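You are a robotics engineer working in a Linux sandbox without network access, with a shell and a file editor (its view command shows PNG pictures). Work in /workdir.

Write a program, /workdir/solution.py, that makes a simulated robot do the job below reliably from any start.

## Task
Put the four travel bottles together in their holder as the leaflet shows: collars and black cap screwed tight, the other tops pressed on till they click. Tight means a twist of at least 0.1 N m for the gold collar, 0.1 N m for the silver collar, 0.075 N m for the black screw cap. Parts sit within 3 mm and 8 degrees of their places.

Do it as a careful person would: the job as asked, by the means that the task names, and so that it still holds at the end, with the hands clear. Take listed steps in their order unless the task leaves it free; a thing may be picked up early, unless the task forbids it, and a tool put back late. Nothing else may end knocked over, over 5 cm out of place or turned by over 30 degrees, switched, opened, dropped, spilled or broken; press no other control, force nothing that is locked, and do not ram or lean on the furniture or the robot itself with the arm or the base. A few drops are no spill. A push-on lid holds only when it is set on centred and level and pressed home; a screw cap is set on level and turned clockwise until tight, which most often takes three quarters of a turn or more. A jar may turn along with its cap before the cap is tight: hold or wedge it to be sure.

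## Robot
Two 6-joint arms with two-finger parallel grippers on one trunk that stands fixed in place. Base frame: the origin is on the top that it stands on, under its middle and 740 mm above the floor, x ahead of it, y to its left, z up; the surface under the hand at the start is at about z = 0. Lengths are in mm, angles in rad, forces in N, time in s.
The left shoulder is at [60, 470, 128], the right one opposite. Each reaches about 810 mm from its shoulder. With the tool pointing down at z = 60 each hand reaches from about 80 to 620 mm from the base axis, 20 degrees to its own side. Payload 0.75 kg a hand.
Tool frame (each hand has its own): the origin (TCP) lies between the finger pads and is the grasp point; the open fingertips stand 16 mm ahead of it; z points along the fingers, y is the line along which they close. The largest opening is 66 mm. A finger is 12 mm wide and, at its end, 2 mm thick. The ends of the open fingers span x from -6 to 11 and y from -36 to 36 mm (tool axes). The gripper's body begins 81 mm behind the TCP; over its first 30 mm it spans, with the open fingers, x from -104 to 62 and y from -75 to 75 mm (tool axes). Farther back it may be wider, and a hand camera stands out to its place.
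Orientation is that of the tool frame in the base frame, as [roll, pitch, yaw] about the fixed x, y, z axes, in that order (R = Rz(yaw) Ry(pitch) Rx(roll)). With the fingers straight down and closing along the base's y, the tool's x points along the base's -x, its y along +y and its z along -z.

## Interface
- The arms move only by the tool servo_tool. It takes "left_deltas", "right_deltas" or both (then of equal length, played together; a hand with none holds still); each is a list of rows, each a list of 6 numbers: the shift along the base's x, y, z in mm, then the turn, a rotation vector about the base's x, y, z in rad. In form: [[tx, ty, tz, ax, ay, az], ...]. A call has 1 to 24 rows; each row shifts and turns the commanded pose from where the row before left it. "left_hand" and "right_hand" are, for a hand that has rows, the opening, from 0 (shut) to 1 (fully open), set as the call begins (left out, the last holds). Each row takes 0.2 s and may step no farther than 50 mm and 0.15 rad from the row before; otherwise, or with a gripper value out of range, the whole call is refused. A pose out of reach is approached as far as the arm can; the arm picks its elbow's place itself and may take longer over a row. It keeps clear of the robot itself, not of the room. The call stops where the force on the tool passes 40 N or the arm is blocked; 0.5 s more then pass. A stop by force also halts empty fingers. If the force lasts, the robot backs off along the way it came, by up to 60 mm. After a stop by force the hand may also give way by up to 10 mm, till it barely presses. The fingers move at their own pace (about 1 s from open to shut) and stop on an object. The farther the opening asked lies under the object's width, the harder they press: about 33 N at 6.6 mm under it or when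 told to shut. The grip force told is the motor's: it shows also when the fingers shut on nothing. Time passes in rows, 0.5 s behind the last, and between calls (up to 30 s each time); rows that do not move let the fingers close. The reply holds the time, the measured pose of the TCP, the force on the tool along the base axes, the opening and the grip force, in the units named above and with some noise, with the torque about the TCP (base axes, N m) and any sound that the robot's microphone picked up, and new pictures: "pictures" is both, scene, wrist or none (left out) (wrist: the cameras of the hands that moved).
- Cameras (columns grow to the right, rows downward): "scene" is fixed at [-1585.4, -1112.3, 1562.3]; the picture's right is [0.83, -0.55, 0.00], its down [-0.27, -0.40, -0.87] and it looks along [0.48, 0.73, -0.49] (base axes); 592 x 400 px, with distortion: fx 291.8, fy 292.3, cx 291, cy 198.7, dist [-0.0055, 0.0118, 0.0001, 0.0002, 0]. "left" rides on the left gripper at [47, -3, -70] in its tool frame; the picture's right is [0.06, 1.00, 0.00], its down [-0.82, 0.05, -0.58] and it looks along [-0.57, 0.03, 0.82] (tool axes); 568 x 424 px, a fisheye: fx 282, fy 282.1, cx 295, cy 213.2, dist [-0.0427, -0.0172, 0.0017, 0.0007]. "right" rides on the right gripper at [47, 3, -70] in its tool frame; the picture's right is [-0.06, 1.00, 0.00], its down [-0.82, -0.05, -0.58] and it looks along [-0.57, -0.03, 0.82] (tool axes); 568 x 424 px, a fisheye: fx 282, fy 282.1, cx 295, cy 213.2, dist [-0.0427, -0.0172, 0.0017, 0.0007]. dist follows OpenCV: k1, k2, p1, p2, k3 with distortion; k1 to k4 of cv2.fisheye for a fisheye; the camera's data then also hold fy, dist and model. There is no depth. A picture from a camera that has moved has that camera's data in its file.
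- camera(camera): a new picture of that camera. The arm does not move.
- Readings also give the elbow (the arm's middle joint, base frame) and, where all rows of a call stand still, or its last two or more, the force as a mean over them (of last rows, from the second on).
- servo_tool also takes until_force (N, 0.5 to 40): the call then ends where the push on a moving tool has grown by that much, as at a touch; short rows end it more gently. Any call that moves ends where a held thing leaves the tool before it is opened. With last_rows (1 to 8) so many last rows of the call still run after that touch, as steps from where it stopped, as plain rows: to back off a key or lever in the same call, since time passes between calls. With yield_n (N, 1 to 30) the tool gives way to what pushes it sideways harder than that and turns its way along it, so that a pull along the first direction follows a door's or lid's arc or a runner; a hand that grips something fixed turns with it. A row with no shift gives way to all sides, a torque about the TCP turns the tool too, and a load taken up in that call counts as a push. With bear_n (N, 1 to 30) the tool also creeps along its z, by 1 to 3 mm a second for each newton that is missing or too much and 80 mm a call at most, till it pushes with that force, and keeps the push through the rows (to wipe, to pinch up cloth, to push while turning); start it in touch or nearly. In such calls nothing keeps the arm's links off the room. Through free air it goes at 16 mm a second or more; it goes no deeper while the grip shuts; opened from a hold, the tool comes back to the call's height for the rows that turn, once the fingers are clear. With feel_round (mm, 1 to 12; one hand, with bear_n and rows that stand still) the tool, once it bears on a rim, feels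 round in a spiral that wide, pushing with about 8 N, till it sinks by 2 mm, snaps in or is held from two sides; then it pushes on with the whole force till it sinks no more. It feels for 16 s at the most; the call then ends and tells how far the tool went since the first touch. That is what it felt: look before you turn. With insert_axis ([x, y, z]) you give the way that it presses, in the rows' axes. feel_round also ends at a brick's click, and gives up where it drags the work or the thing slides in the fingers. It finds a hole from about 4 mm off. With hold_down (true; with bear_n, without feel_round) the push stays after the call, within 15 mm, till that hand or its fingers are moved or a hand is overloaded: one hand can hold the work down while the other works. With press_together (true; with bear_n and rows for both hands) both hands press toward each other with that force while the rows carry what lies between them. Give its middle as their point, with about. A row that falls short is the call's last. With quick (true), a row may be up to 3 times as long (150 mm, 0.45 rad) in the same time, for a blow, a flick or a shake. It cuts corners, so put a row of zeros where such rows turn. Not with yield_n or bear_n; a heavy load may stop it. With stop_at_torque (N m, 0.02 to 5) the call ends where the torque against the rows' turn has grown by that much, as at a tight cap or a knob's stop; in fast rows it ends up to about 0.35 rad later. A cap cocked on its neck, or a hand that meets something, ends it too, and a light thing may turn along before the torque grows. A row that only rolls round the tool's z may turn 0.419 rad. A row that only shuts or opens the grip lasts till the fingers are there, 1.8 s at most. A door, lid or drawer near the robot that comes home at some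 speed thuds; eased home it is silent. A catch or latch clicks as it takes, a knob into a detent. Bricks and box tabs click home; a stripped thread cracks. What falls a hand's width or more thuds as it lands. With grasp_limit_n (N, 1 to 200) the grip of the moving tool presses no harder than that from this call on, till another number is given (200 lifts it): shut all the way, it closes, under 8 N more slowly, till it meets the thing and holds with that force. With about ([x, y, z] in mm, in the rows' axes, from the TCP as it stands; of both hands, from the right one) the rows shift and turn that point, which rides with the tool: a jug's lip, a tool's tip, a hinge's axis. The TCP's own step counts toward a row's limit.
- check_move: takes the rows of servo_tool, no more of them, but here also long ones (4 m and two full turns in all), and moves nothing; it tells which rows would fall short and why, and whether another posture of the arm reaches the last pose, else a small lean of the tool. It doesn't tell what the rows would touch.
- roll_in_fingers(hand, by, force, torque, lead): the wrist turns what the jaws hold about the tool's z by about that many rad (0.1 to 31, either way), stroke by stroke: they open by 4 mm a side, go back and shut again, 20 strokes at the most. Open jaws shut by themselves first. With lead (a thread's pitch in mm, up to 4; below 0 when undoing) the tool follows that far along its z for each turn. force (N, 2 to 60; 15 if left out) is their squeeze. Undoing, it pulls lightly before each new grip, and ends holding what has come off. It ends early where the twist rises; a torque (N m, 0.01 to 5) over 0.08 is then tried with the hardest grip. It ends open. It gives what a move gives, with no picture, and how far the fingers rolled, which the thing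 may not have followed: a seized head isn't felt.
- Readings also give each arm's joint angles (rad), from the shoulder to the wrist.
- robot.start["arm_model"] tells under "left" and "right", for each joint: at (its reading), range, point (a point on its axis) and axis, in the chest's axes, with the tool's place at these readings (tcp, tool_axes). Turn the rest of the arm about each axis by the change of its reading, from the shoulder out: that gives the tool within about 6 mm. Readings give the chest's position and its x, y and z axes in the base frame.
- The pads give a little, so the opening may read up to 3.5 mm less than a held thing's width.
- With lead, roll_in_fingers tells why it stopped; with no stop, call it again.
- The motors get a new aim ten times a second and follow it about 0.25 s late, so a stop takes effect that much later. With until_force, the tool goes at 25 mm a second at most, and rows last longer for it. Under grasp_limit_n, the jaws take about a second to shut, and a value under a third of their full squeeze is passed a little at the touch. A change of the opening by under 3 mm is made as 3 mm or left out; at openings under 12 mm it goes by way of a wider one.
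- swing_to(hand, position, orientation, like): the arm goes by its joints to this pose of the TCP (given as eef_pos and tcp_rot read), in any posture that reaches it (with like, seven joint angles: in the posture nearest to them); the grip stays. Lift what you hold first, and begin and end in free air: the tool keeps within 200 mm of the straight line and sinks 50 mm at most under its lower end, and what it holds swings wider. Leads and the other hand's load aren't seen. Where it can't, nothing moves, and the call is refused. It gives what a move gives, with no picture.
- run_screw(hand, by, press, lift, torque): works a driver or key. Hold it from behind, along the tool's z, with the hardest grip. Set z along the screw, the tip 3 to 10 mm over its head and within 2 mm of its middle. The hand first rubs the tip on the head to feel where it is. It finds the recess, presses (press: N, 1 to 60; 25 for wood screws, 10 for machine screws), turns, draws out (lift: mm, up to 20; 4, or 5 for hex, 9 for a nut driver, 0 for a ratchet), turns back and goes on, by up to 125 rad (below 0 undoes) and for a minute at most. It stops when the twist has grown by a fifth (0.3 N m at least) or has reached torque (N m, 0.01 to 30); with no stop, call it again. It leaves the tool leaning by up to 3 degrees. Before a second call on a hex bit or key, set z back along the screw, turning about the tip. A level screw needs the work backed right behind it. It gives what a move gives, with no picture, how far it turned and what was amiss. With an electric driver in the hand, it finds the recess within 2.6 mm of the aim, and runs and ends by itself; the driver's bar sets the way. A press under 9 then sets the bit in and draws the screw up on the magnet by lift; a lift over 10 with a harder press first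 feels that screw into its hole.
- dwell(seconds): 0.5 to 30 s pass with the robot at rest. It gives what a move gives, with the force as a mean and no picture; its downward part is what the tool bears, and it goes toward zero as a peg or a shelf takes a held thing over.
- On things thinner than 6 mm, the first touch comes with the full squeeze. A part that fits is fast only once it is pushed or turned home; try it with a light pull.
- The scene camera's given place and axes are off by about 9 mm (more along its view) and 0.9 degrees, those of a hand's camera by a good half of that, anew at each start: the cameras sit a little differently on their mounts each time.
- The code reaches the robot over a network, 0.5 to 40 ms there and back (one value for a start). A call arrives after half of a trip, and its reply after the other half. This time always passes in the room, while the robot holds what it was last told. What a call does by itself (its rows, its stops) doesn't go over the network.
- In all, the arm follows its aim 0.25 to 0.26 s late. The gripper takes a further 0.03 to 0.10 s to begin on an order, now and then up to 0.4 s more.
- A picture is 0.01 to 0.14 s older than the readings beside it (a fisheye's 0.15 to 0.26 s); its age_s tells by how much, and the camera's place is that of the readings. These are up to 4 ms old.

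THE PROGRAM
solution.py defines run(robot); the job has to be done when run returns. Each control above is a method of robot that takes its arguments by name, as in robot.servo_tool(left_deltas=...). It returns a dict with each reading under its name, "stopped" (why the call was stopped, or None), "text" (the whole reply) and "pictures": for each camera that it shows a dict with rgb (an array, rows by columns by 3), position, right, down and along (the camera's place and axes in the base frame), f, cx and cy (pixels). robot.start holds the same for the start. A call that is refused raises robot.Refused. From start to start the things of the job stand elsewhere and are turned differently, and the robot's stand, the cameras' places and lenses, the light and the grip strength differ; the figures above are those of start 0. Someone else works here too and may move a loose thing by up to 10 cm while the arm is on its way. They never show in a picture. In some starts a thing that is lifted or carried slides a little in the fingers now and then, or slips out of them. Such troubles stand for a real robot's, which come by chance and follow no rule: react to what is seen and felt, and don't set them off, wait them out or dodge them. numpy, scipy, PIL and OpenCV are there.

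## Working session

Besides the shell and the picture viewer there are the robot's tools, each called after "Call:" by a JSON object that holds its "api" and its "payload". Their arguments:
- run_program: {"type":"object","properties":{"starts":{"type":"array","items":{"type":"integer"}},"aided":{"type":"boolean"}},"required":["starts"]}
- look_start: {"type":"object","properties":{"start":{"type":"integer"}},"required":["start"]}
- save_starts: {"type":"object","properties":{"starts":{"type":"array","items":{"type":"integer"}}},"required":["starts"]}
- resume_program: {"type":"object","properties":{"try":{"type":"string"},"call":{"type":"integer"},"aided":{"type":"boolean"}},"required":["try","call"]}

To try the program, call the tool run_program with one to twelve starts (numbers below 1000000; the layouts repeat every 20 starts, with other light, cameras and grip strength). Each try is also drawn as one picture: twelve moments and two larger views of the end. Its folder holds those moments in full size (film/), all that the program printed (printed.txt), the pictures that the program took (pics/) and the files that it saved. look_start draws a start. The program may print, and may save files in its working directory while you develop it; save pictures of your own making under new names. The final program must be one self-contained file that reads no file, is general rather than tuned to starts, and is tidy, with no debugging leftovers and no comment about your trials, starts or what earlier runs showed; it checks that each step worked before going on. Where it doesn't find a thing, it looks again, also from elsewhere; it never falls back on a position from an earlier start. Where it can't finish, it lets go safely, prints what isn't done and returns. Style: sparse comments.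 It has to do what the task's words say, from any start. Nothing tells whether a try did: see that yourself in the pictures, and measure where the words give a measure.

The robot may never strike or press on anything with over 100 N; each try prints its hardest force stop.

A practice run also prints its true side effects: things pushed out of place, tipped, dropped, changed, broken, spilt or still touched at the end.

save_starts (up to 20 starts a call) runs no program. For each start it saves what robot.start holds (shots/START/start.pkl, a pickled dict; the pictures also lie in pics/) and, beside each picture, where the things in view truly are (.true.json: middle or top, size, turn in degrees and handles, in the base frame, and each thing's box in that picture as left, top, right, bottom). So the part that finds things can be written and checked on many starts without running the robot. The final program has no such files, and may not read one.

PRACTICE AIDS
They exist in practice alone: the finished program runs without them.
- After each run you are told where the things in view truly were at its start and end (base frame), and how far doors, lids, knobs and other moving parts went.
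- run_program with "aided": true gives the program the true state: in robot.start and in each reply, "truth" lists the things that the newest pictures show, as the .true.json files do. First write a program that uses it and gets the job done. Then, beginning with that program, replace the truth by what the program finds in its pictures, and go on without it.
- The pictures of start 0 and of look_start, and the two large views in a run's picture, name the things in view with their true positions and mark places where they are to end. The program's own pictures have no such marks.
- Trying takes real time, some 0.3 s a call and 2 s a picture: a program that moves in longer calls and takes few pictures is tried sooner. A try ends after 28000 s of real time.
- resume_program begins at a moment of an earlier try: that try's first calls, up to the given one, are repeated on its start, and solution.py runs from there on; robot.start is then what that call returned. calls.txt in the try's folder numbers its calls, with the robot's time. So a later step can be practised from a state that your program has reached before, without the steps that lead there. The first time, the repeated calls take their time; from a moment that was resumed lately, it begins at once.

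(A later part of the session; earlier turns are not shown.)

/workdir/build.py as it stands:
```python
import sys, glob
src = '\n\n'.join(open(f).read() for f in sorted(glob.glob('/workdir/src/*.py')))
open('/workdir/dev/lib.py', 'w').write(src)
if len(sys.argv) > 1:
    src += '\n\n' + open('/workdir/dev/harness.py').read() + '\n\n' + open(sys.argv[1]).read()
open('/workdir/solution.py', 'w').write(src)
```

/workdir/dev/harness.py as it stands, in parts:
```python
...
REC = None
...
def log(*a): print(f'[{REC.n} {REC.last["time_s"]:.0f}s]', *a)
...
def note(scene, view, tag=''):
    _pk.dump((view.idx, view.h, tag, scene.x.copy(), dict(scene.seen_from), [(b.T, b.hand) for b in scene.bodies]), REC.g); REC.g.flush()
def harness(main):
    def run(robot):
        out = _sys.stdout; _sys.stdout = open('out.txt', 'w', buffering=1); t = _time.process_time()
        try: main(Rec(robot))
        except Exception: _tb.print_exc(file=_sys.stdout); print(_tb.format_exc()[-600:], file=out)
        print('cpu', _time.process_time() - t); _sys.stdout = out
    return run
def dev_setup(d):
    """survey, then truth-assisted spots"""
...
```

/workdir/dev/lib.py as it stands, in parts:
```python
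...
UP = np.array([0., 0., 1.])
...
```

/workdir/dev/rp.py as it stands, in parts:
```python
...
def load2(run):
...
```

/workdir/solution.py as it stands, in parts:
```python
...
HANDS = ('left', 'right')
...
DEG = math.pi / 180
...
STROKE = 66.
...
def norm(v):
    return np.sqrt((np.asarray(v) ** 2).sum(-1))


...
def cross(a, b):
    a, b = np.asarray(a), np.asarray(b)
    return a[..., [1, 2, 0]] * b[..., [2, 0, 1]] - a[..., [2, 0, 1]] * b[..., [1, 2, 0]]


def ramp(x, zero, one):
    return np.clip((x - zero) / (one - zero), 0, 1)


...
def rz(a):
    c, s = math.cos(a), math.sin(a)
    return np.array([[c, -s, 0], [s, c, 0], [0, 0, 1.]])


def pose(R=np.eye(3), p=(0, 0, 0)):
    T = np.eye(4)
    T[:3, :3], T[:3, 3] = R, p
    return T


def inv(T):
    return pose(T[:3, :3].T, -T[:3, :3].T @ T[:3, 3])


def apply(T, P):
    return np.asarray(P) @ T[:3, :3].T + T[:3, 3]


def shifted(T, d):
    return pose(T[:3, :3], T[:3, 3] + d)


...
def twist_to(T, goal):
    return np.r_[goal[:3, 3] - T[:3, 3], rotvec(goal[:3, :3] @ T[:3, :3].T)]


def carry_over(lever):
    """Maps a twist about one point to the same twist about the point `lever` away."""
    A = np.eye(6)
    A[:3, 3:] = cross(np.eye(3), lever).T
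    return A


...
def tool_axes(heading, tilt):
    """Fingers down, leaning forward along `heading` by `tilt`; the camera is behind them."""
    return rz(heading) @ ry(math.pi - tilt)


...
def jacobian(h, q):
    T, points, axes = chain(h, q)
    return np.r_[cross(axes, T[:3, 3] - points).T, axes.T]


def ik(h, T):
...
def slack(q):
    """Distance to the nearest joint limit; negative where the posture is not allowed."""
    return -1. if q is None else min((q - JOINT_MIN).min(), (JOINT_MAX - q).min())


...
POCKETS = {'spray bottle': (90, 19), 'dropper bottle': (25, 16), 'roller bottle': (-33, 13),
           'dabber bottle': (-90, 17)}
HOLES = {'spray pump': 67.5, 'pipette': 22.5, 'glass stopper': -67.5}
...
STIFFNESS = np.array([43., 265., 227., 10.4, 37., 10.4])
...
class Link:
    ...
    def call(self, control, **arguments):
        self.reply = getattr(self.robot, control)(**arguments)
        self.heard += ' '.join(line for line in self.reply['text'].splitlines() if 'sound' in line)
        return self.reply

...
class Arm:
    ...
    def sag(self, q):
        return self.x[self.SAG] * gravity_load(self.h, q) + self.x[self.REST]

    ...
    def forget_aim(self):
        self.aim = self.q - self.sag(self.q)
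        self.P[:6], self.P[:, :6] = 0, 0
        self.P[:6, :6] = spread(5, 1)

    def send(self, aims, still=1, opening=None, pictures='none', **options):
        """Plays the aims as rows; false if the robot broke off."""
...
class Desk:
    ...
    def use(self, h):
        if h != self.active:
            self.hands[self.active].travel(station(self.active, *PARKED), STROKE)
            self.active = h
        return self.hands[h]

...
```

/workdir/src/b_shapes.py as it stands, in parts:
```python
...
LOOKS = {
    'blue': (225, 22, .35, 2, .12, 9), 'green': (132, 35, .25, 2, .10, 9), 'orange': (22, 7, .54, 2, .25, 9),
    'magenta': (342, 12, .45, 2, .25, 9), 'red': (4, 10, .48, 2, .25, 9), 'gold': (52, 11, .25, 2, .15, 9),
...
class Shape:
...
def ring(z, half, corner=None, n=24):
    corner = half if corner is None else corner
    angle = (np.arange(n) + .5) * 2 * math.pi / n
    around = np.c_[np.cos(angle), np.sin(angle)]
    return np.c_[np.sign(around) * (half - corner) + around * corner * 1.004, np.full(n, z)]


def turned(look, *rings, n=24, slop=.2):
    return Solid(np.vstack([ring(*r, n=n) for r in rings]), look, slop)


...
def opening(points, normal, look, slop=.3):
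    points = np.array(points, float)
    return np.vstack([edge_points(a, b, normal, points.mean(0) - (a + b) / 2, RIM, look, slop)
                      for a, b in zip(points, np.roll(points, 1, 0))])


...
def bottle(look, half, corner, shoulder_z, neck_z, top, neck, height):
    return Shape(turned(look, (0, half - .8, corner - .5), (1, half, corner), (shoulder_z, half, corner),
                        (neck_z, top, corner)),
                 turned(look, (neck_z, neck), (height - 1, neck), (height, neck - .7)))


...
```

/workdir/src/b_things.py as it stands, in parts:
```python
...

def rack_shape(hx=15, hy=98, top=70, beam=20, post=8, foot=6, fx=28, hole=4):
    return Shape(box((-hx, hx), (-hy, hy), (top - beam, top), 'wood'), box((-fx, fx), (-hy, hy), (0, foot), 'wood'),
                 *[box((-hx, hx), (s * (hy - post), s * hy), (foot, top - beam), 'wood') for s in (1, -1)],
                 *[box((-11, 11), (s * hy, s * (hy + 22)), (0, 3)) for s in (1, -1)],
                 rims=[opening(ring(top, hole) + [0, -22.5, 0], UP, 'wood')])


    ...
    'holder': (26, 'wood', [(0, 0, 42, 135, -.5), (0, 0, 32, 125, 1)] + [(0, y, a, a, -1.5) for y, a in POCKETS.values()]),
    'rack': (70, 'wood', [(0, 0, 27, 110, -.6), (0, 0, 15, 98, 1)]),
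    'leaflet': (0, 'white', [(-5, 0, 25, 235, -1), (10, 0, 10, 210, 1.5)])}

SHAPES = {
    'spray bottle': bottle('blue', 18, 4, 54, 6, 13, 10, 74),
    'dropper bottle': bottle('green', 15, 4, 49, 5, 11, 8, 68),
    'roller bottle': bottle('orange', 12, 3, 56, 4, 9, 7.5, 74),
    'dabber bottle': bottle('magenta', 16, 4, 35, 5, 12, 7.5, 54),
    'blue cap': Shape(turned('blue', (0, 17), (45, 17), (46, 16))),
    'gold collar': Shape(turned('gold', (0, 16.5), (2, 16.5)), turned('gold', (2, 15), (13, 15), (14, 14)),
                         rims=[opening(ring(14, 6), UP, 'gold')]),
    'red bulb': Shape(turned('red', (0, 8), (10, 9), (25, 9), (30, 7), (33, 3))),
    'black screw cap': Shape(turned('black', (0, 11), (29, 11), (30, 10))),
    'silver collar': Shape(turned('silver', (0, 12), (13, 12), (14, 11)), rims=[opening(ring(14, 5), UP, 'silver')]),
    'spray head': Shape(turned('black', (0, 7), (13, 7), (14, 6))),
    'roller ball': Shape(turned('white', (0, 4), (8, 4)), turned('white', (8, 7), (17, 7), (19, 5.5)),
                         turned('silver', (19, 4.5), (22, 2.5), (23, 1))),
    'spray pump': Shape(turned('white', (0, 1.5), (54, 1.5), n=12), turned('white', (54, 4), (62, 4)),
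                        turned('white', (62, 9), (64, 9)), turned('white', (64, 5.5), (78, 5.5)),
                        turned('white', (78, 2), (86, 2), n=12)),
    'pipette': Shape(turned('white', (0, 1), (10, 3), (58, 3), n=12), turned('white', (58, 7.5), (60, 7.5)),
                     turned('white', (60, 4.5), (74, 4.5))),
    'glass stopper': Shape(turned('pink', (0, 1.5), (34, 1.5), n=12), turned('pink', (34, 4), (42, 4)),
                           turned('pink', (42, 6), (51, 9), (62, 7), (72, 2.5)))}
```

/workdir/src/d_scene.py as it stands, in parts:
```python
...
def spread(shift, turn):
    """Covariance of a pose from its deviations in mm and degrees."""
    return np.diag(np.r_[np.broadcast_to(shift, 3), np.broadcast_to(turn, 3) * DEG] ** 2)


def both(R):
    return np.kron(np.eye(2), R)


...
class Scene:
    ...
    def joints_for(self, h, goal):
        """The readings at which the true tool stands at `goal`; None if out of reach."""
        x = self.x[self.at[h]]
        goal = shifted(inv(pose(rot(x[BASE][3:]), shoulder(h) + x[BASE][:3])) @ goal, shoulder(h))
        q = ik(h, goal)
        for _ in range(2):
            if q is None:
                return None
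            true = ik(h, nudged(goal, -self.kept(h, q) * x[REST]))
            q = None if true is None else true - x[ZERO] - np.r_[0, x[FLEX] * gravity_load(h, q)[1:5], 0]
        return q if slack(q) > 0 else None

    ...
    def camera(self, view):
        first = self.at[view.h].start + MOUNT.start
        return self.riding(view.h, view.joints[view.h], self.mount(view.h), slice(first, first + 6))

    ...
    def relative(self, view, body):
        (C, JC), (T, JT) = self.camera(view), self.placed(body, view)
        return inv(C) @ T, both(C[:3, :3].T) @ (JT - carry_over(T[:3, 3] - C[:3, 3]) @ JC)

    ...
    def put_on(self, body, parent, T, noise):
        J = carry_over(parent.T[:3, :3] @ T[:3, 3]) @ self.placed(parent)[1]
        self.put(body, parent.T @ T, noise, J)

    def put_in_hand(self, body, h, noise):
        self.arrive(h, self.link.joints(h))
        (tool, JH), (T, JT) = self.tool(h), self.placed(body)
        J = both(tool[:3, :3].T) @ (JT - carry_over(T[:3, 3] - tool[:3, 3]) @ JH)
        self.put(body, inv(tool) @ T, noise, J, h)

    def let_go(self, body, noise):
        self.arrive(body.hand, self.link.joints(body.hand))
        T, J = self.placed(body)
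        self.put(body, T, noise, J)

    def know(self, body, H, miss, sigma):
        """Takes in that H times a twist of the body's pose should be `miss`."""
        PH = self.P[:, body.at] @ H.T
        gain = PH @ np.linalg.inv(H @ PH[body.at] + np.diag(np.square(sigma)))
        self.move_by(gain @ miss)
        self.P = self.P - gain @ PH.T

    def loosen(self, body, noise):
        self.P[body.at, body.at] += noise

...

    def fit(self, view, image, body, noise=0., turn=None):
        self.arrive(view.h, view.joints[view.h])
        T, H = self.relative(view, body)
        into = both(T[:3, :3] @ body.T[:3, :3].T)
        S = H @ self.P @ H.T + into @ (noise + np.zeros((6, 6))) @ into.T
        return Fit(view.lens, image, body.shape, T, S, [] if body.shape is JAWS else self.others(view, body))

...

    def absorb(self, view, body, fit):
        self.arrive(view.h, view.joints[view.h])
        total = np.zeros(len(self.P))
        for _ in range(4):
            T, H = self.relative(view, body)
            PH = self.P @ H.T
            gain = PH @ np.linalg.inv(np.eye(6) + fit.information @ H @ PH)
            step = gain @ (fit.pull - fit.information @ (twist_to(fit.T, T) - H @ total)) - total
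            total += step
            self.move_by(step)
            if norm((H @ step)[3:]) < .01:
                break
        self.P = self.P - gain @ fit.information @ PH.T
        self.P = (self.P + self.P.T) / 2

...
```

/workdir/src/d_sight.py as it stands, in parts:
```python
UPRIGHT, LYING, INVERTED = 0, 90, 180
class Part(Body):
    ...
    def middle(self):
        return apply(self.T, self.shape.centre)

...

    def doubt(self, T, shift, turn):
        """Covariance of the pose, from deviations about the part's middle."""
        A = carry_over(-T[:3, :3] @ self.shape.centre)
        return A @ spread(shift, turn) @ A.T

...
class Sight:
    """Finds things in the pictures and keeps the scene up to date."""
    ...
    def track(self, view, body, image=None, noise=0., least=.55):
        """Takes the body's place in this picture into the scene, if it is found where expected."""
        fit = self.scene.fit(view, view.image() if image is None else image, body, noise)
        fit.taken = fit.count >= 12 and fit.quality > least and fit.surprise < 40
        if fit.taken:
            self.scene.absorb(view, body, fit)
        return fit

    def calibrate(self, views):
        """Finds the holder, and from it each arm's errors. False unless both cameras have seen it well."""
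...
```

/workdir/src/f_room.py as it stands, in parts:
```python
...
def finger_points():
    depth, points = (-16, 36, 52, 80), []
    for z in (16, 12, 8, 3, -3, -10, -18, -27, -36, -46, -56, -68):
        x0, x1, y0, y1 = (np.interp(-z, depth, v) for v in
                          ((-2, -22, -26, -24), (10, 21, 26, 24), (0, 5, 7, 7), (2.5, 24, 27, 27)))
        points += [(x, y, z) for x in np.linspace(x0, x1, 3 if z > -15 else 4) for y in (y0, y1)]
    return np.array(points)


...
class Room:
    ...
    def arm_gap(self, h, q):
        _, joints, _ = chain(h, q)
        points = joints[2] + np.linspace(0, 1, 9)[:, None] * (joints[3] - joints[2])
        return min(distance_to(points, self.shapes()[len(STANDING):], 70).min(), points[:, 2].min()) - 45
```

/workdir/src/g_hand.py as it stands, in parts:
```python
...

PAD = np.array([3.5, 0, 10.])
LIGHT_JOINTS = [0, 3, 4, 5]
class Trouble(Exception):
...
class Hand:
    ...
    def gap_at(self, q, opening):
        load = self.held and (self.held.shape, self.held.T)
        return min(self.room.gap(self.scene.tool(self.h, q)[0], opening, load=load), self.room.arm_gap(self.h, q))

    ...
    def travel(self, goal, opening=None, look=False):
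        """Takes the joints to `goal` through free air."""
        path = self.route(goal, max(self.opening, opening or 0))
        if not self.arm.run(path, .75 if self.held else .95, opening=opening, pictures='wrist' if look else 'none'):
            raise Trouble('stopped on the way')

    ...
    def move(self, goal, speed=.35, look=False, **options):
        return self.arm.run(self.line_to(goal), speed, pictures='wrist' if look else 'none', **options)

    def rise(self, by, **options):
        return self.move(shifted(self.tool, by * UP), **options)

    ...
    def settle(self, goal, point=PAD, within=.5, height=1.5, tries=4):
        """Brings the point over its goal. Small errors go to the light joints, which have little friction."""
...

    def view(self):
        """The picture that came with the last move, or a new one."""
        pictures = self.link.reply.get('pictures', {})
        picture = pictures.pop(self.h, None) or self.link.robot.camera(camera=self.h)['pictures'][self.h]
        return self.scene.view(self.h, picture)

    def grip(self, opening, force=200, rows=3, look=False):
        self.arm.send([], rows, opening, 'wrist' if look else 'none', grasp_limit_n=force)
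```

View /tmp/o.png

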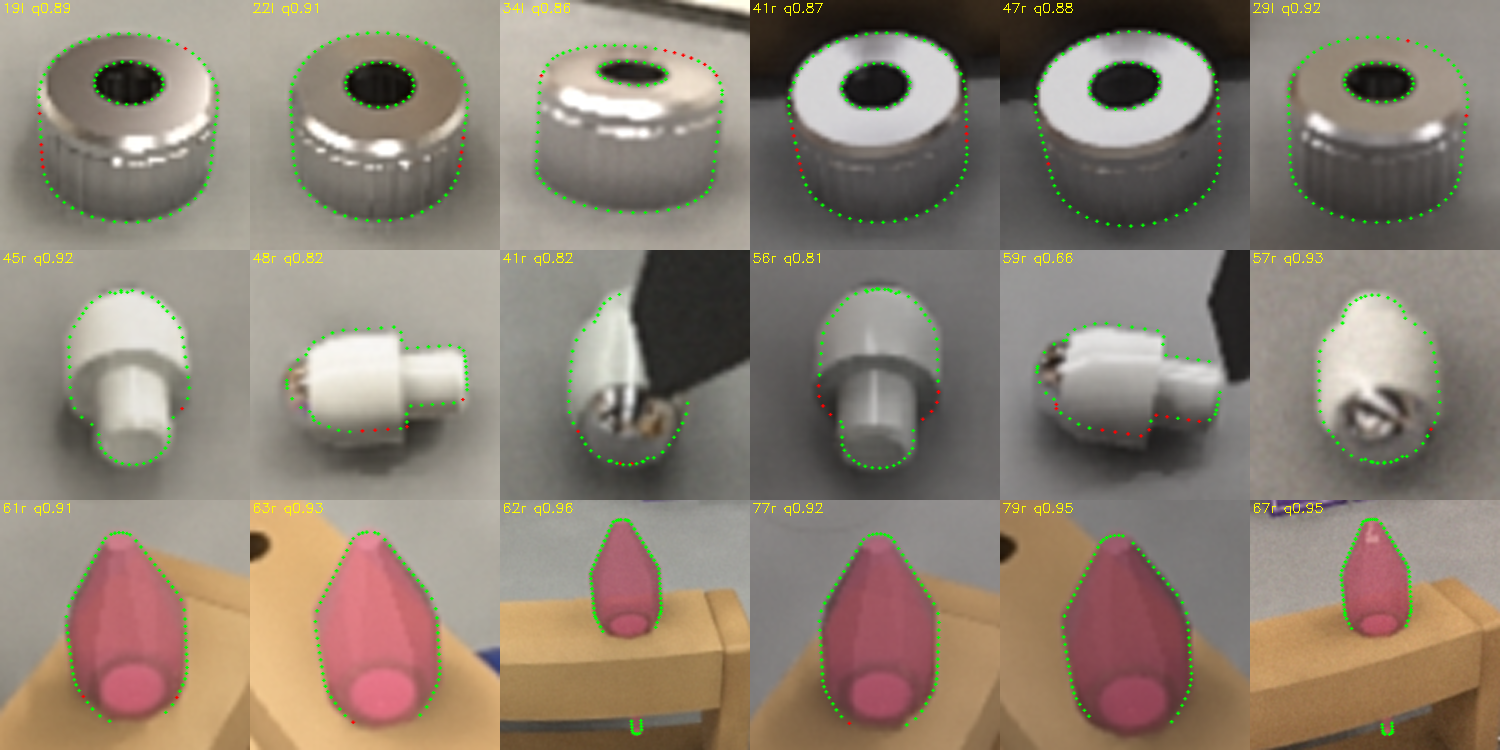

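```bash
cd /workdir && python - <<'EOF'
p='src/b_things.py'; s=open(p).read()
s=s[:s.index("SHAPES = {")]+'''SHAPES = {
    'spray bottle': bottle('blue', 18, 5.8, 55.8, 60, 15.2, 9.6, 74),
    'dropper bottle': bottle('green', 15, 4.8, 49.7, 54, 12.2, 8.1, 68),
    'roller bottle': bottle('orange', 12, 3.8, 55.7, 60, 9.2, 7.1, 74),
    'dabber bottle': bottle('magenta', 16, 5.2, 35.7, 40, 13.2, 8.1, 54),
    'blue cap': Shape(turned('blue', (0, 16.85), (45.5, 16.85), (46.1, 16.2)), rims=[opening(ring(0, 14), -UP, 'blue')]),
    'gold collar': Shape(turned('gold', (0, 16.5), (1.8, 16.5)), turned('gold', (1.8, 13.6), (12.8, 13.6), (14.3, 12.5)),
                         rims=[opening(ring(14.3, 6.45), UP, 'gold', .15)]),
    'red bulb': Shape(turned('red', (0, 8.2), (21, 9), (26, 8.7), (30.5, 7.3), (33.3, 4)),
                      rims=[opening(ring(0, 4.3), -UP, 'red')]),
    'black screw cap': Shape(turned('black', (0, 11), (29.2, 11), (30, 10.2)), rims=[opening(ring(0, 7.7), -UP, 'silver')]),
    'silver collar': Shape(turned('silver', (0, 12), (12.8, 12), (14.3, 11.2), slop=.3),
                           rims=[opening(ring(14.3, 4.6), UP, 'silver', .15)]),
    'spray head': Shape(turned('black', (0, 7), (13.3, 7), (13.9, 6.4))),
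    'roller ball': Shape(turned('white', (0, 3.2), (1, 3.9), (8, 3.9), slop=.3),
                         turned('white', (8, 6.9), (16, 6.9), (19.7, 5.2), slop=.3),
                         turned('silver', (19.7, 4), (22, 2.8), (23, 1), slop=.5)),
    'spray pump': Shape(turned('white', (0, 1.55), (54, 1.55), n=12), turned(None, (54, 4), (61.5, 4)),
                        turned('white', (61.5, 9), (63, 9)), turned('white', (63, 6.05), (76.4, 6.05)),
                        turned('white', (76.4, 2), (85.3, 2), n=12)),
    'pipette': Shape(turned('white', (0, 1), (8, 3.4), (57.5, 3.4), n=12), turned('white', (57.5, 7.5), (59, 7.5)),
                     turned('white', (59, 4.1), (72.7, 4.1), (73.4, 3.4))),
    'glass stopper': Shape(turned('pink', (0, 1.5), (34, 1.5), n=12), turned(None, (34, 4), (42, 4)),
                           turned('pink', (42, 7), (46.6, 8.7), (59, 8.6), (72.2, 2.1)))}
'''
s=s.replace("def rack_shape(hx=15, hy=98, top=70, beam=20, post=8, foot=6, fx=28, hole=4)","def rack_shape(hx=16, hy=99, top=70, beam=20, post=8, foot=4.3, fx=24.9, hole=4.6)")
s=s.replace("[(0, 0, 27, 110, -.6), (0, 0, 15, 98, 1)]","[(0, 0, 28, 110, -.6), (0, 0, 16, 99, 1)]")
open(p,'w').write(s)
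p='src/b_shapes.py'; s=open(p).read()
s=s.replace("'blue': (225, 22, .35,","'blue': (227, 22, .25,")
open(p,'w').write(s)
EOF
python build.py; cat > /tmp/h.py <<'EOF'
import sys; sys.path.insert(0,'/workdir/dev')
from rp import *
best=None
for run in ('008_start0','008_start14'):
    sg,V,tr=load2(run)
    for v in V[2:18]:
        print(run,v.idx,end=';')
    v=[v for v in V if v.h=='right'][3]
import glob
print(glob.glob('/workdir/pics/*')+glob.glob('/tmp/*leaf*'))
EOF
python /tmp/h.py | tail -c 400
```

```text
08_start0 7;008_start0 8;008_start0 9;008_start0 11;008_start0 12;008_start0 13;008_start0 14;008_start0 15;008_start0 16;008_start0 17;008_start0 18;008_start14 2;008_start14 3;008_start14 4;008_start14 5;008_start14 6;008_start14 7;008_start14 8;008_start14 9;008_start14 11;008_start14 12;008_start14 13;008_start14 14;008_start14 15;008_start14 16;008_start14 17;008_start14 18;['/tmp/leaf.png']
```

View /tmp/leaf.png

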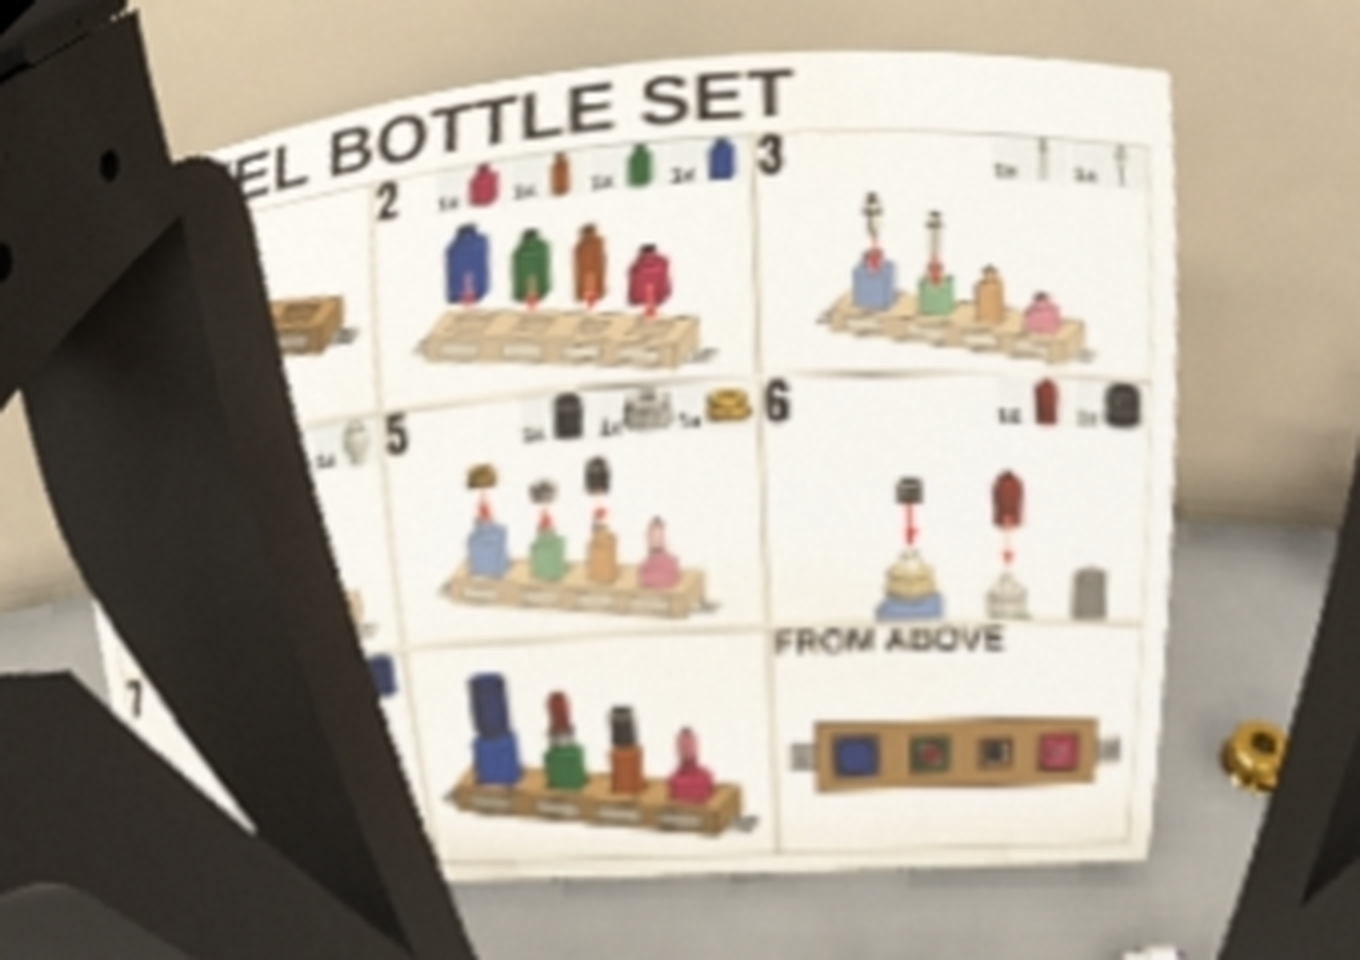

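```bash
cd /workdir && python - <<'EOF'
p='src/f_room.py'; s=open(p).read()
s=s.replace("((-2, -22, -26, -24), (10, 21, 26, 24)","((-6, -22, -26, -24), (10, 21, 26, 24)")
open(p,'w').write(s)
p='src/d_scene.py'; s=open(p).read()
s=s.replace('''    def absorb(self''','''    def mismatch(self, view, body, fit):
        """Chi-square of a fit against the scene as it stands."""
        T, H = self.relative(view, body)
        A, pull = fit.information, fit.pull - fit.information @ twist_to(fit.T, T)
        return pull @ np.linalg.solve(A + A @ H @ self.P @ H.T @ A + np.linalg.inv(spread(3, 10)), pull)

    def absorb(self''')
s=s.replace('''        into = both(T[:3, :3] @ body.T[:3, :3].T)
        S = H @ self.P @ H.T + into @ (noise + np.zeros((6, 6))) @ into.T''','''        into = both(T[:3, :3] @ body.T[:3, :3].T)
        S = H @ self.P @ H.T + into @ (noise + np.zeros((6, 6))) @ into.T''').replace("noise=0., turn=None):","noise=0.):")
open(p,'w').write(s)
p='src/d_sight.py'; s=open(p).read()
s=s.replace('''        """Takes the body's place in this picture into the scene, if it is found where expected."""''','''        """Takes the body's place in this picture into the scene. It may have moved by `noise` since last seen."""''')
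s=s.replace('''        if fit.taken:
            self.scene.absorb(view, body, fit)''','''        if fit.taken:
            fit.moved = self.scene.mismatch(view, body, fit) > 18
            if fit.moved:
                self.scene.loosen(body, noise)
            self.scene.absorb(view, body, fit)''')
s=s.replace('''    def doubt(self, T, shift, turn):
        """Covariance of the pose, from deviations about the part's middle."""
        A = carry_over(-T[:3, :3] @ self.shape.centre)''','''    def doubt(self, T, shift, turn, about=None):
        """Covariance of the pose, from deviations about the part's middle or another point."""
        A = carry_over(T[:3, 3] - (apply(T, self.shape.centre) if about is None else about))''')
open(p,'w').write(s)
p='src/g_hand.py'; s=open(p).read()
s=s.replace("PAD = np.array([3.5, 0, 10.])","PAD = np.array([0, 0, 10.])")
s=s.replace('''    def view(self):''','''    def push(self, force, rows=4, **options):
        """Leads the joints by as much as it takes to bear down with that force."""
        arm = self.arm
        torque = jacobian(self.h, arm.q)[2] * -force / 1000
        aim = arm.q - arm.sag(arm.q) + torque / STIFFNESS + np.clip(torque / STIFFNESS, -arm.play, arm.play)
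        return arm.send([arm.aim + (aim - arm.aim) * k / rows for k in range(1, rows + 1)], **options)

    def view(self):''')
open(p,'w').write(s)
EOF
cat > src/i_job.py <<'EOF'
# ---------------------------------------------------------------- the job

class Step:
    """Where a part goes and how it is handled.

    seat: height of its lower end over the bottle's foot (a bottle's: over the table); entry: how far above that it
    first meets anything; at, width, depth: where on the part, and how far along the tool's z, it is gripped.
    """

    def __init__(self, name, bottle, seat, entry, at, width, depth, fixing=None):
        self.name, self.bottle, self.seat, self.entry = name, bottle, seat, entry
        self.at, self.width, self.depth, self.fixing = at, width, depth, fixing

    def hold(self, lean):
        """The part's pose in the tool, whose z leans that far from the part's axis."""
        R = tool_axes(0, lean * DEG).T
        return pose(R, [0, 0, self.depth] - self.at * R[:, 2])


STEPS = [
    Step('spray bottle', None, 6, 20, 68, 19.2, 10), Step('dropper bottle', None, 6, 20, 62, 16.2, 10),
    Step('roller bottle', None, 6, 20, 68, 14.2, 10), Step('dabber bottle', None, 6, 20, 48, 16.2, 10),
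    Step('spray pump', 'spray bottle', 12.5, 61.5, 71, 12.1, 10),
    Step('pipette', 'dropper bottle', 10.5, 57.5, 67, 8.2, 10),
    Step('roller ball', 'roller bottle', 66, 8, 15, 14, 12.5, 'press'),
    Step('glass stopper', 'dabber bottle', 12, 42, 54, 17.3, 9, 'press'),
    Step('gold collar', 'spray bottle', 63, 35, 9, 27.2, 10.5, 'screw'),
    Step('silver collar', 'dropper bottle', 57, 27, 8.5, 24, 10.5, 'screw'),
    Step('black screw cap', 'roller bottle', 61, 28, 18, 22, 10, 'screw'),
    Step('spray head', 'spray bottle', 91, 7, 8.5, 14, 10.5, 'press'),
    Step('red bulb', 'dropper bottle', 72, 12, 17, 17.8, 11.5, 'press'),
    Step('blue cap', 'spray bottle', 65, 40, 30, 33.7, 7, 'press')]
SPINS = np.arange(0, 360, 15)


class Grasp:
    def __init__(self, cost, h, lean, hold, pick, put):
        self.cost, self.h, self.lean, self.hold, self.pick, self.put = cost, h, lean, hold, pick, put


class Job(Desk):
    def target(self, step):
        if step.bottle:
            return self.parts[step.bottle].T @ pose(p=(0, 0, step.seat))
        return self.sight.holder.T @ pose(p=(0, POCKETS[step.name][0], step.seat))

    def rating(self, h, step, tool, lift):
        """The cost of working at this tool pose; infinite where it is out of reach or too tight."""
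        if tool[2, 2] > -.4 or slack(ik(h, tool)) < -.03:
            return np.inf
        gap = self.room.gap(tool, step.width + 8, [self.parts[step.name]], floor=6, limit=10)
        postures = [self.scene.joints_for(h, shifted(tool, z * UP)) for z in (0, lift)] if gap > 1 else [None]
        if min(map(slack, postures)) < .04 or self.room.arm_gap(h, postures[0]) < 10:
            return np.inf
        return max(map(strain, postures)) + 4 * ramp(gap, 7, 0) ** 2

    def ratings(self, h, step, T, hold, lift):
        tools = [T @ pose(rz(spin * DEG)) @ inv(hold) for spin in SPINS]
        return np.array([self.rating(h, step, tool, lift) + 6 * tool[2, 1] ** 2 if abs(tool[2, 1]) < .45 else np.inf
                         for tool in tools])

    def plan(self, step, start, goal, lifts, leans):
        """The cheapest grasp that takes the part from `start` to `goal`."""
        best = Grasp(np.inf, *[None] * 5)
        for lean in leans:
            hold, extra = step.hold(lean), (lean / 40) ** 2
            for h in HANDS:
                if extra > best.cost:
                    continue
                costs = self.ratings(h, step, start, hold, lifts[0])
                if costs.min() + extra < best.cost:
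                    costs = costs[:, None] + self.ratings(h, step, goal, hold, lifts[1]) + extra + .3 * (h != self.active)
                    if self.parts[step.name].square:
                        costs[(SPINS[:, None] - SPINS) % 90 > 0] = np.inf
                    i, j = np.unravel_index(costs.argmin(), costs.shape)
                    if costs[i, j] < best.cost:
                        best = Grasp(costs[i, j], h, lean, hold, SPINS[i] * DEG, SPINS[j] * DEG)
        return best

    def leeway(self, part):
        """How far the part may have moved unnoticed."""
        if part.hand:
            return part.doubt(part.T, (2, .3, 2), (.7, 6, 3 * part.square), PAD)
        if part.on:
            return part.doubt(part.T, (1, 1, .3 if part.square else 1.5), (1, 1, 2 * part.square))
        return part.doubt(part.T, (2, 2, .2), (0, 0, 5 * (part.square or part.stance == LYING)))

    def observe(self, hand, *focus):
        """Updates the scene from the hand's camera; tells which of the parts in focus were seen."""
        view, sight = hand.view(), self.sight
        image, eye = view.image(), self.scene.camera(view)[0][:3, 3]
        if view.openings[hand.h] > STROKE - .5:
            sight.track(view, self.scene.jaws[hand.h], image)
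        for body in (sight.holder, sight.rack):
            if norm(body.T[:3, 3] - eye) < 330:
                sight.track(view, body, image)
        return [sight.track(view, part, image, self.leeway(part), .5).taken for part in focus]

    def hover(self, hand, tool, least, opening):
        """The lowest posture above the tool pose that has room all round."""
        found = None
        for z in range(int(least), int(least) + 100, 12):
            q = self.scene.joints_for(hand.h, shifted(tool, z * UP))
            found = found if q is None else q
            if q is None or hand.gap_at(q, opening) > 11:
                break
        if found is None:
            raise Trouble('out of reach')
        return found

    def roomy(self, step, tool):
        """The widest handy opening that leaves the fingers room."""
        for extra in (18, 14, 11):
            if self.room.gap(tool, step.width + extra, [self.parts[step.name]], floor=6) > 3:
                return step.width + extra
        return step.width + 8

    def pick(self, step, grasp, lift):
        part, hand = self.parts[step.name], self.use(grasp.h)

        def goal(z=0.):
            return shifted(part.T @ pose(rz(grasp.pick)) @ inv(grasp.hold), z * UP)

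        opening = self.roomy(step, goal())
        hand.travel(self.hover(hand, goal(), 30, opening), opening, look=True)
        if not self.observe(hand, part)[0]:
            raise Trouble('not where it was')
        hand.move(goal(part.shape.high[2] - step.at + 9 if part.stance == UPRIGHT else part.width / 2 + 8), look=True)
        if not self.observe(hand, part)[0]:
            raise Trouble('not where it was')
        hand.move(goal(), .2)
        hand.settle(goal(), within=.8, height=1.2, tries=2)
        hand.grip(0, 15, 6, look=True)
        if abs(hand.opening + 1 - step.width) > 4:
            hand.grip(opening)
            hand.rise(40)
            raise Trouble('missed')
        self.scene.put_in_hand(part, hand.h, 0.)
        self.scene.loosen(part, part.doubt(part.T, (.3, 1.5, .3), (2, 1, 1), PAD))
        self.centre(step, part)
        part.on = None
        self.observe(hand, part)
        hand.rise(lift, free=False)
        return hand

    def centre(self, step, part):
        """A gripped part has its axis midway between the fingers."""
        H = np.array([carry_over(z * part.T[:3, 2])[1] for z in (step.at - 10, step.at + 10)])
        self.scene.know(part, H, -np.array([apply(part.T, [0, 0, z])[1] for z in (step.at - 10, step.at + 10)]), [.3, .3])

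    def line_up(self, hand, goal, point, watch):
        """Looks and corrects till the point of the held part is over its goal."""
        for _ in range(4):
            self.observe(hand, *watch)
            miss = hand.miss(goal(), point)
            if norm(miss[:2]) < .6 and norm(miss[3:]) < 2 * DEG:
                return
            hand.settle(goal(), point, height=2.5)

    def lower(self, step, hand, spin):
        """Takes the held part down into its place; tells how far short of its seat it is."""
        part = self.parts[step.name]
        watch = [p for p in self.parts.values() if p.on and step.bottle in (p.name, p.on.name)] + [part]

        def goal(z):
            return shifted(self.target(step) @ pose(rz(spin)) @ inv(part.T), z * UP)

        hand.travel(self.hover(hand, goal(0), step.entry + 18, hand.opening), look=True)
        self.observe(hand, *watch)
        hand.move(goal(step.entry + 4), .2, look=True)
        self.line_up(hand, lambda: goal(step.entry + 4), part.T[:3, 3], watch)
        if step.entry > 30:
            hand.rise(-step.entry + 12, speed=.2, look=True)
            self.line_up(hand, lambda: goal(16), apply(part.T, [0, 0, max(0, step.at - 15)]), watch)
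        hand.rise(hand.miss(goal(0), PAD)[2] - 2, speed=.12, free=False, look=True)
        self.observe(hand, *watch)
        return -hand.miss(goal(0), PAD)[2]

    def release(self, step, hand, parent):
        part = self.parts[step.name]
        hand.grip(self.roomy(step, hand.tool), rows=2)
        self.scene.let_go(part, 0.)
        part.on = parent
EOF
cat > dev/m_exp1.py <<'EOF'
_track = Sight.track
def _t(s, view, body, image=None, noise=0., least=.55):
    T0 = None if body.T is None else body.T.copy(); f = _track(s, view, body, image, noise, least); s.lastview = view
    if getattr(s, 'loud', 0) and isinstance(body, Part):
        tw = twist_to(T0, body.T); s.said.append('%s q%.2f n%d %s%s' % (body.name.split()[-1], f.quality, f.count, ('' if f.taken else 'MISS ') + ('MOVED ' if f.taken and f.moved else ''), np.r_[tw[:3], np.degrees(tw[3:])].round(1) if abs(tw[:3]).max() > .4 else ''))
    return f
Sight.track = _t
_obs = Job.observe
def _o(s, hand, *focus):
    s.sight.loud, s.sight.said = 1, []; r = _obs(s, hand, *focus); s.sight.loud = 0
    note(s.scene, s.sight.lastview, ','.join(p.name for p in focus)); log('   see', hand.h[0], ' | '.join(s.sight.said)); return r
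Job.observe = _o
def tr(n):
    t = REC.truth.get(n); return t and (t['centre'], t['yaw'], t['tilt'], t['foot_top_z'])
def ft(hand):
    r = hand.link.reply; return 'F', r.get(hand.h + '_mean force', r[hand.h + '_ft_force']), 'M', r[hand.h + '_moment'], 'op', hand.opening, r[hand.h + '_finger_force']
def main(robot):
    d = Job(robot); V = dev_setup(d); sg, sc = d.sight, d.scene
    for n in HOLES: d.parts[n].on = sg.rack
    for step in STEPS[:6] + STEPS[7:10] + STEPS[11:12]:
        part = d.parts[step.name]; t = _time.process_time()
        lift = {'spray pump': 72, 'pipette': 68, 'glass stopper': 52}.get(step.name, 30)
        g = d.plan(step, part.T, d.target(step), (lift + 3, step.entry + 20), (0, 15, -15, 30, 45))
        log(step.name, 'plan %.2f' % g.cost, g.h, g.lean, '%.1fs' % (_time.process_time() - t), tr(step.name))
        if g.h is None: continue
        try:
            hand = d.pick(step, g, lift); log('held', *ft(hand), 'in hand', twist_to(g.hold @ pose(rz(-g.pick)), part.T)[:3], np.degrees(cross(g.hold[:3,2], part.T[:3,2])))
            short = d.lower(step, hand, g.put - g.pick); log('short %.1f' % short, *ft(hand), tr(step.name), tr(step.bottle))
            if step.fixing == 'press':
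                for F in (8, 16, 24, 30):
                    q0 = hand.tool; ok = hand.push(F, still=2, pictures='wrist'); log('push', F, ok, twist_to(q0, hand.tool)[:3], *ft(hand), tr(step.name))
                    if d.link.heard or not ok: break
                d.link.heard = ''; hand.push(0)
            if step.fixing == 'screw' and g.lean == 0:
                hand.push(4); q0 = hand.arm.q
                d.link.call('roll_in_fingers', hand=hand.h, by=12, force=15, torque=.15, lead=2.5); hand.arm.forget_aim(); log('rolled', hand.arm.q - q0, *ft(hand))
            d.release(step, hand, d.parts[step.bottle] if step.bottle else sg.holder)
            sc.put_on(part, part.on, inv(part.on.T) @ d.target(step), spread((.7,.7,3), (1,1,2*part.square)))
            hand.rise(35, look=True); d.observe(hand, part)
            log('done', apply(inv(d.target(step)), part.T[:3,3]), tr(step.name), tr(step.bottle))
        except Trouble as e:
            log('TROUBLE', e)
            hand = d.hands[d.active]
            if hand.held: break
run = harness(main)
EOF
python build.py dev/m_exp1.py; python -m pyflakes solution.py 2>/dev/null | head
```

```text
(no output)
```

Call:
{"api": "run_program", "payload": {"starts": [0,14], "aided": true}}

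```text
start 0: the program ran to its end; ended at 350 s after 208 calls; force stops 0; side effects: none; picture: runs/009_start0/film.png
truly, at the start (base frame, mm): spray bottle middle [425.0, -16.0, 37.0], turned 166.0 degrees; dropper bottle middle [235.0, 13.0, 34.0], turned 124.0 degrees; roller bottle middle [357.0, -87.0, 37.0], turned -92.0 degrees; dabber bottle middle [369.0, 64.0, 27.0], turned -19.0 degrees; spray pump middle [350.0, -303.0, 51.0], turned -90.0 degrees; pipette middle [350.0, -348.0, 49.0], turned -90.0 degrees; gold collar middle [553.0, -352.0, 7.0], turned 139.0 degrees; spray head middle [127.0, -56.0, 7.0], turned -122.0 degrees; blue cap middle [403.0, -427.0, 17.0], turned 68.0 degrees; silver collar middle [383.0, 147.0, 7.0], turned -143.0 degrees; red bulb middle [427.0, -186.0, 9.0], turned -10.0 degrees; roller ball middle [455.0, -284.0, 7.0], turned -92.0 degrees; black screw cap middle [347.0, -191.0, 11.0], turned -135.0 degrees; glass stopper middle [350.0, -438.0, 64.0], turned -90.0 degrees; bottle leaflet middle [599.0, -80.0, 133.0], turned -90.0 degrees
truly, at the end (base frame, mm): spray bottle middle [290.0, 10.0, 45.0], turned -180.0 degrees; dropper bottle middle [290.0, -55.0, 42.0], turned 90.0 degrees; roller bottle middle [290.0, -113.0, 45.0], turned -90.0 degrees; dabber bottle middle [289.0, -171.0, 35.0], turned 0.0 degrees; spray pump middle [292.0, 10.0, 63.0], turned -66.0 degrees; pipette middle [290.0, -55.0, 55.0], turned -68.0 degrees; gold collar middle [554.0, -352.0, 7.0], turned 137.0 degrees; spray head middle [293.0, 11.0, 110.0], turned 148.0 degrees; blue cap middle [403.0, -427.0, 17.0], turned 68.0 degrees; silver collar middle [290.0, -55.0, 78.0], turned 176.0 degrees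; black screw cap middle [347.0, -191.0, 11.0], turned -135.0 degrees; glass stopper middle [290.0, -171.0, 57.0], turned -33.0 degrees; bottle leaflet middle [599.0, -80.0, 133.0], turned -90.0 degrees

start 14: the program ran to its end; ended at 432 s after 246 calls; force stops 4, the hardest at 46 N; side effects: none; picture: runs/009_start14/film.png
truly, at the start (base frame, mm): spray bottle middle [267.0, 322.0, 37.0], turned -32.0 degrees; dropper bottle middle [208.0, 148.0, 34.0], turned 59.0 degrees; roller bottle middle [396.0, -71.0, 37.0], turned 175.0 degrees; dabber bottle middle [352.0, 63.0, 27.0], turned -130.0 degrees; spray pump middle [350.0, -253.0, 51.0], turned -90.0 degrees; pipette middle [350.0, -298.0, 49.0], turned -90.0 degrees; gold collar middle [255.0, -439.0, 7.0], turned 122.0 degrees; spray head middle [354.0, -69.0, 7.0], turned 146.0 degrees; blue cap middle [297.0, -291.0, 17.0], turned -118.0 degrees; silver collar middle [312.0, 201.0, 7.0], turned -179.0 degrees; red bulb middle [358.0, 305.0, 9.0], turned -157.0 degrees; roller ball middle [163.0, -169.0, 7.0], turned -148.0 degrees; black screw cap middle [201.0, -94.0, 11.0], turned 76.0 degrees; glass stopper middle [350.0, -388.0, 64.0], turned -90.0 degrees; bottle leaflet middle [599.0, -30.0, 133.0], turned -90.0 degrees; perfume box middle [670.0, -440.0, 63.0], turned -89.0 degrees
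truly, at the end (base frame, mm): spray bottle middle [290.0, 60.0, 45.0], turned -90.0 degrees; dropper bottle middle [290.0, -5.0, 42.0], turned 90.0 degrees; roller bottle middle [290.0, -63.0, 45.0], turned 180.0 degrees; dabber bottle middle [290.0, -120.0, 35.0], turned -90.0 degrees; spray pump middle [289.0, 60.0, 63.0], turned 54.0 degrees; pipette middle [289.0, -5.0, 55.0], turned -48.0 degrees; gold collar middle [255.0, -440.0, 7.0], turned 123.0 degrees; spray head middle [289.0, 61.0, 108.0], turned -78.0 degrees; blue cap middle [297.0, -291.0, 17.0], turned -118.0 degrees; silver collar middle [290.0, -5.0, 78.0], turned 17.0 degrees; red bulb middle [358.0, 305.0, 9.0], turned -157.0 degrees; black screw cap middle [201.0, -94.0, 11.0], turned 76.0 degrees; glass stopper middle [290.0, -120.0, 57.0], turned -45.0 degrees; bottle leaflet middle [599.0, -30.0, 133.0], turned -90.0 degrees
```

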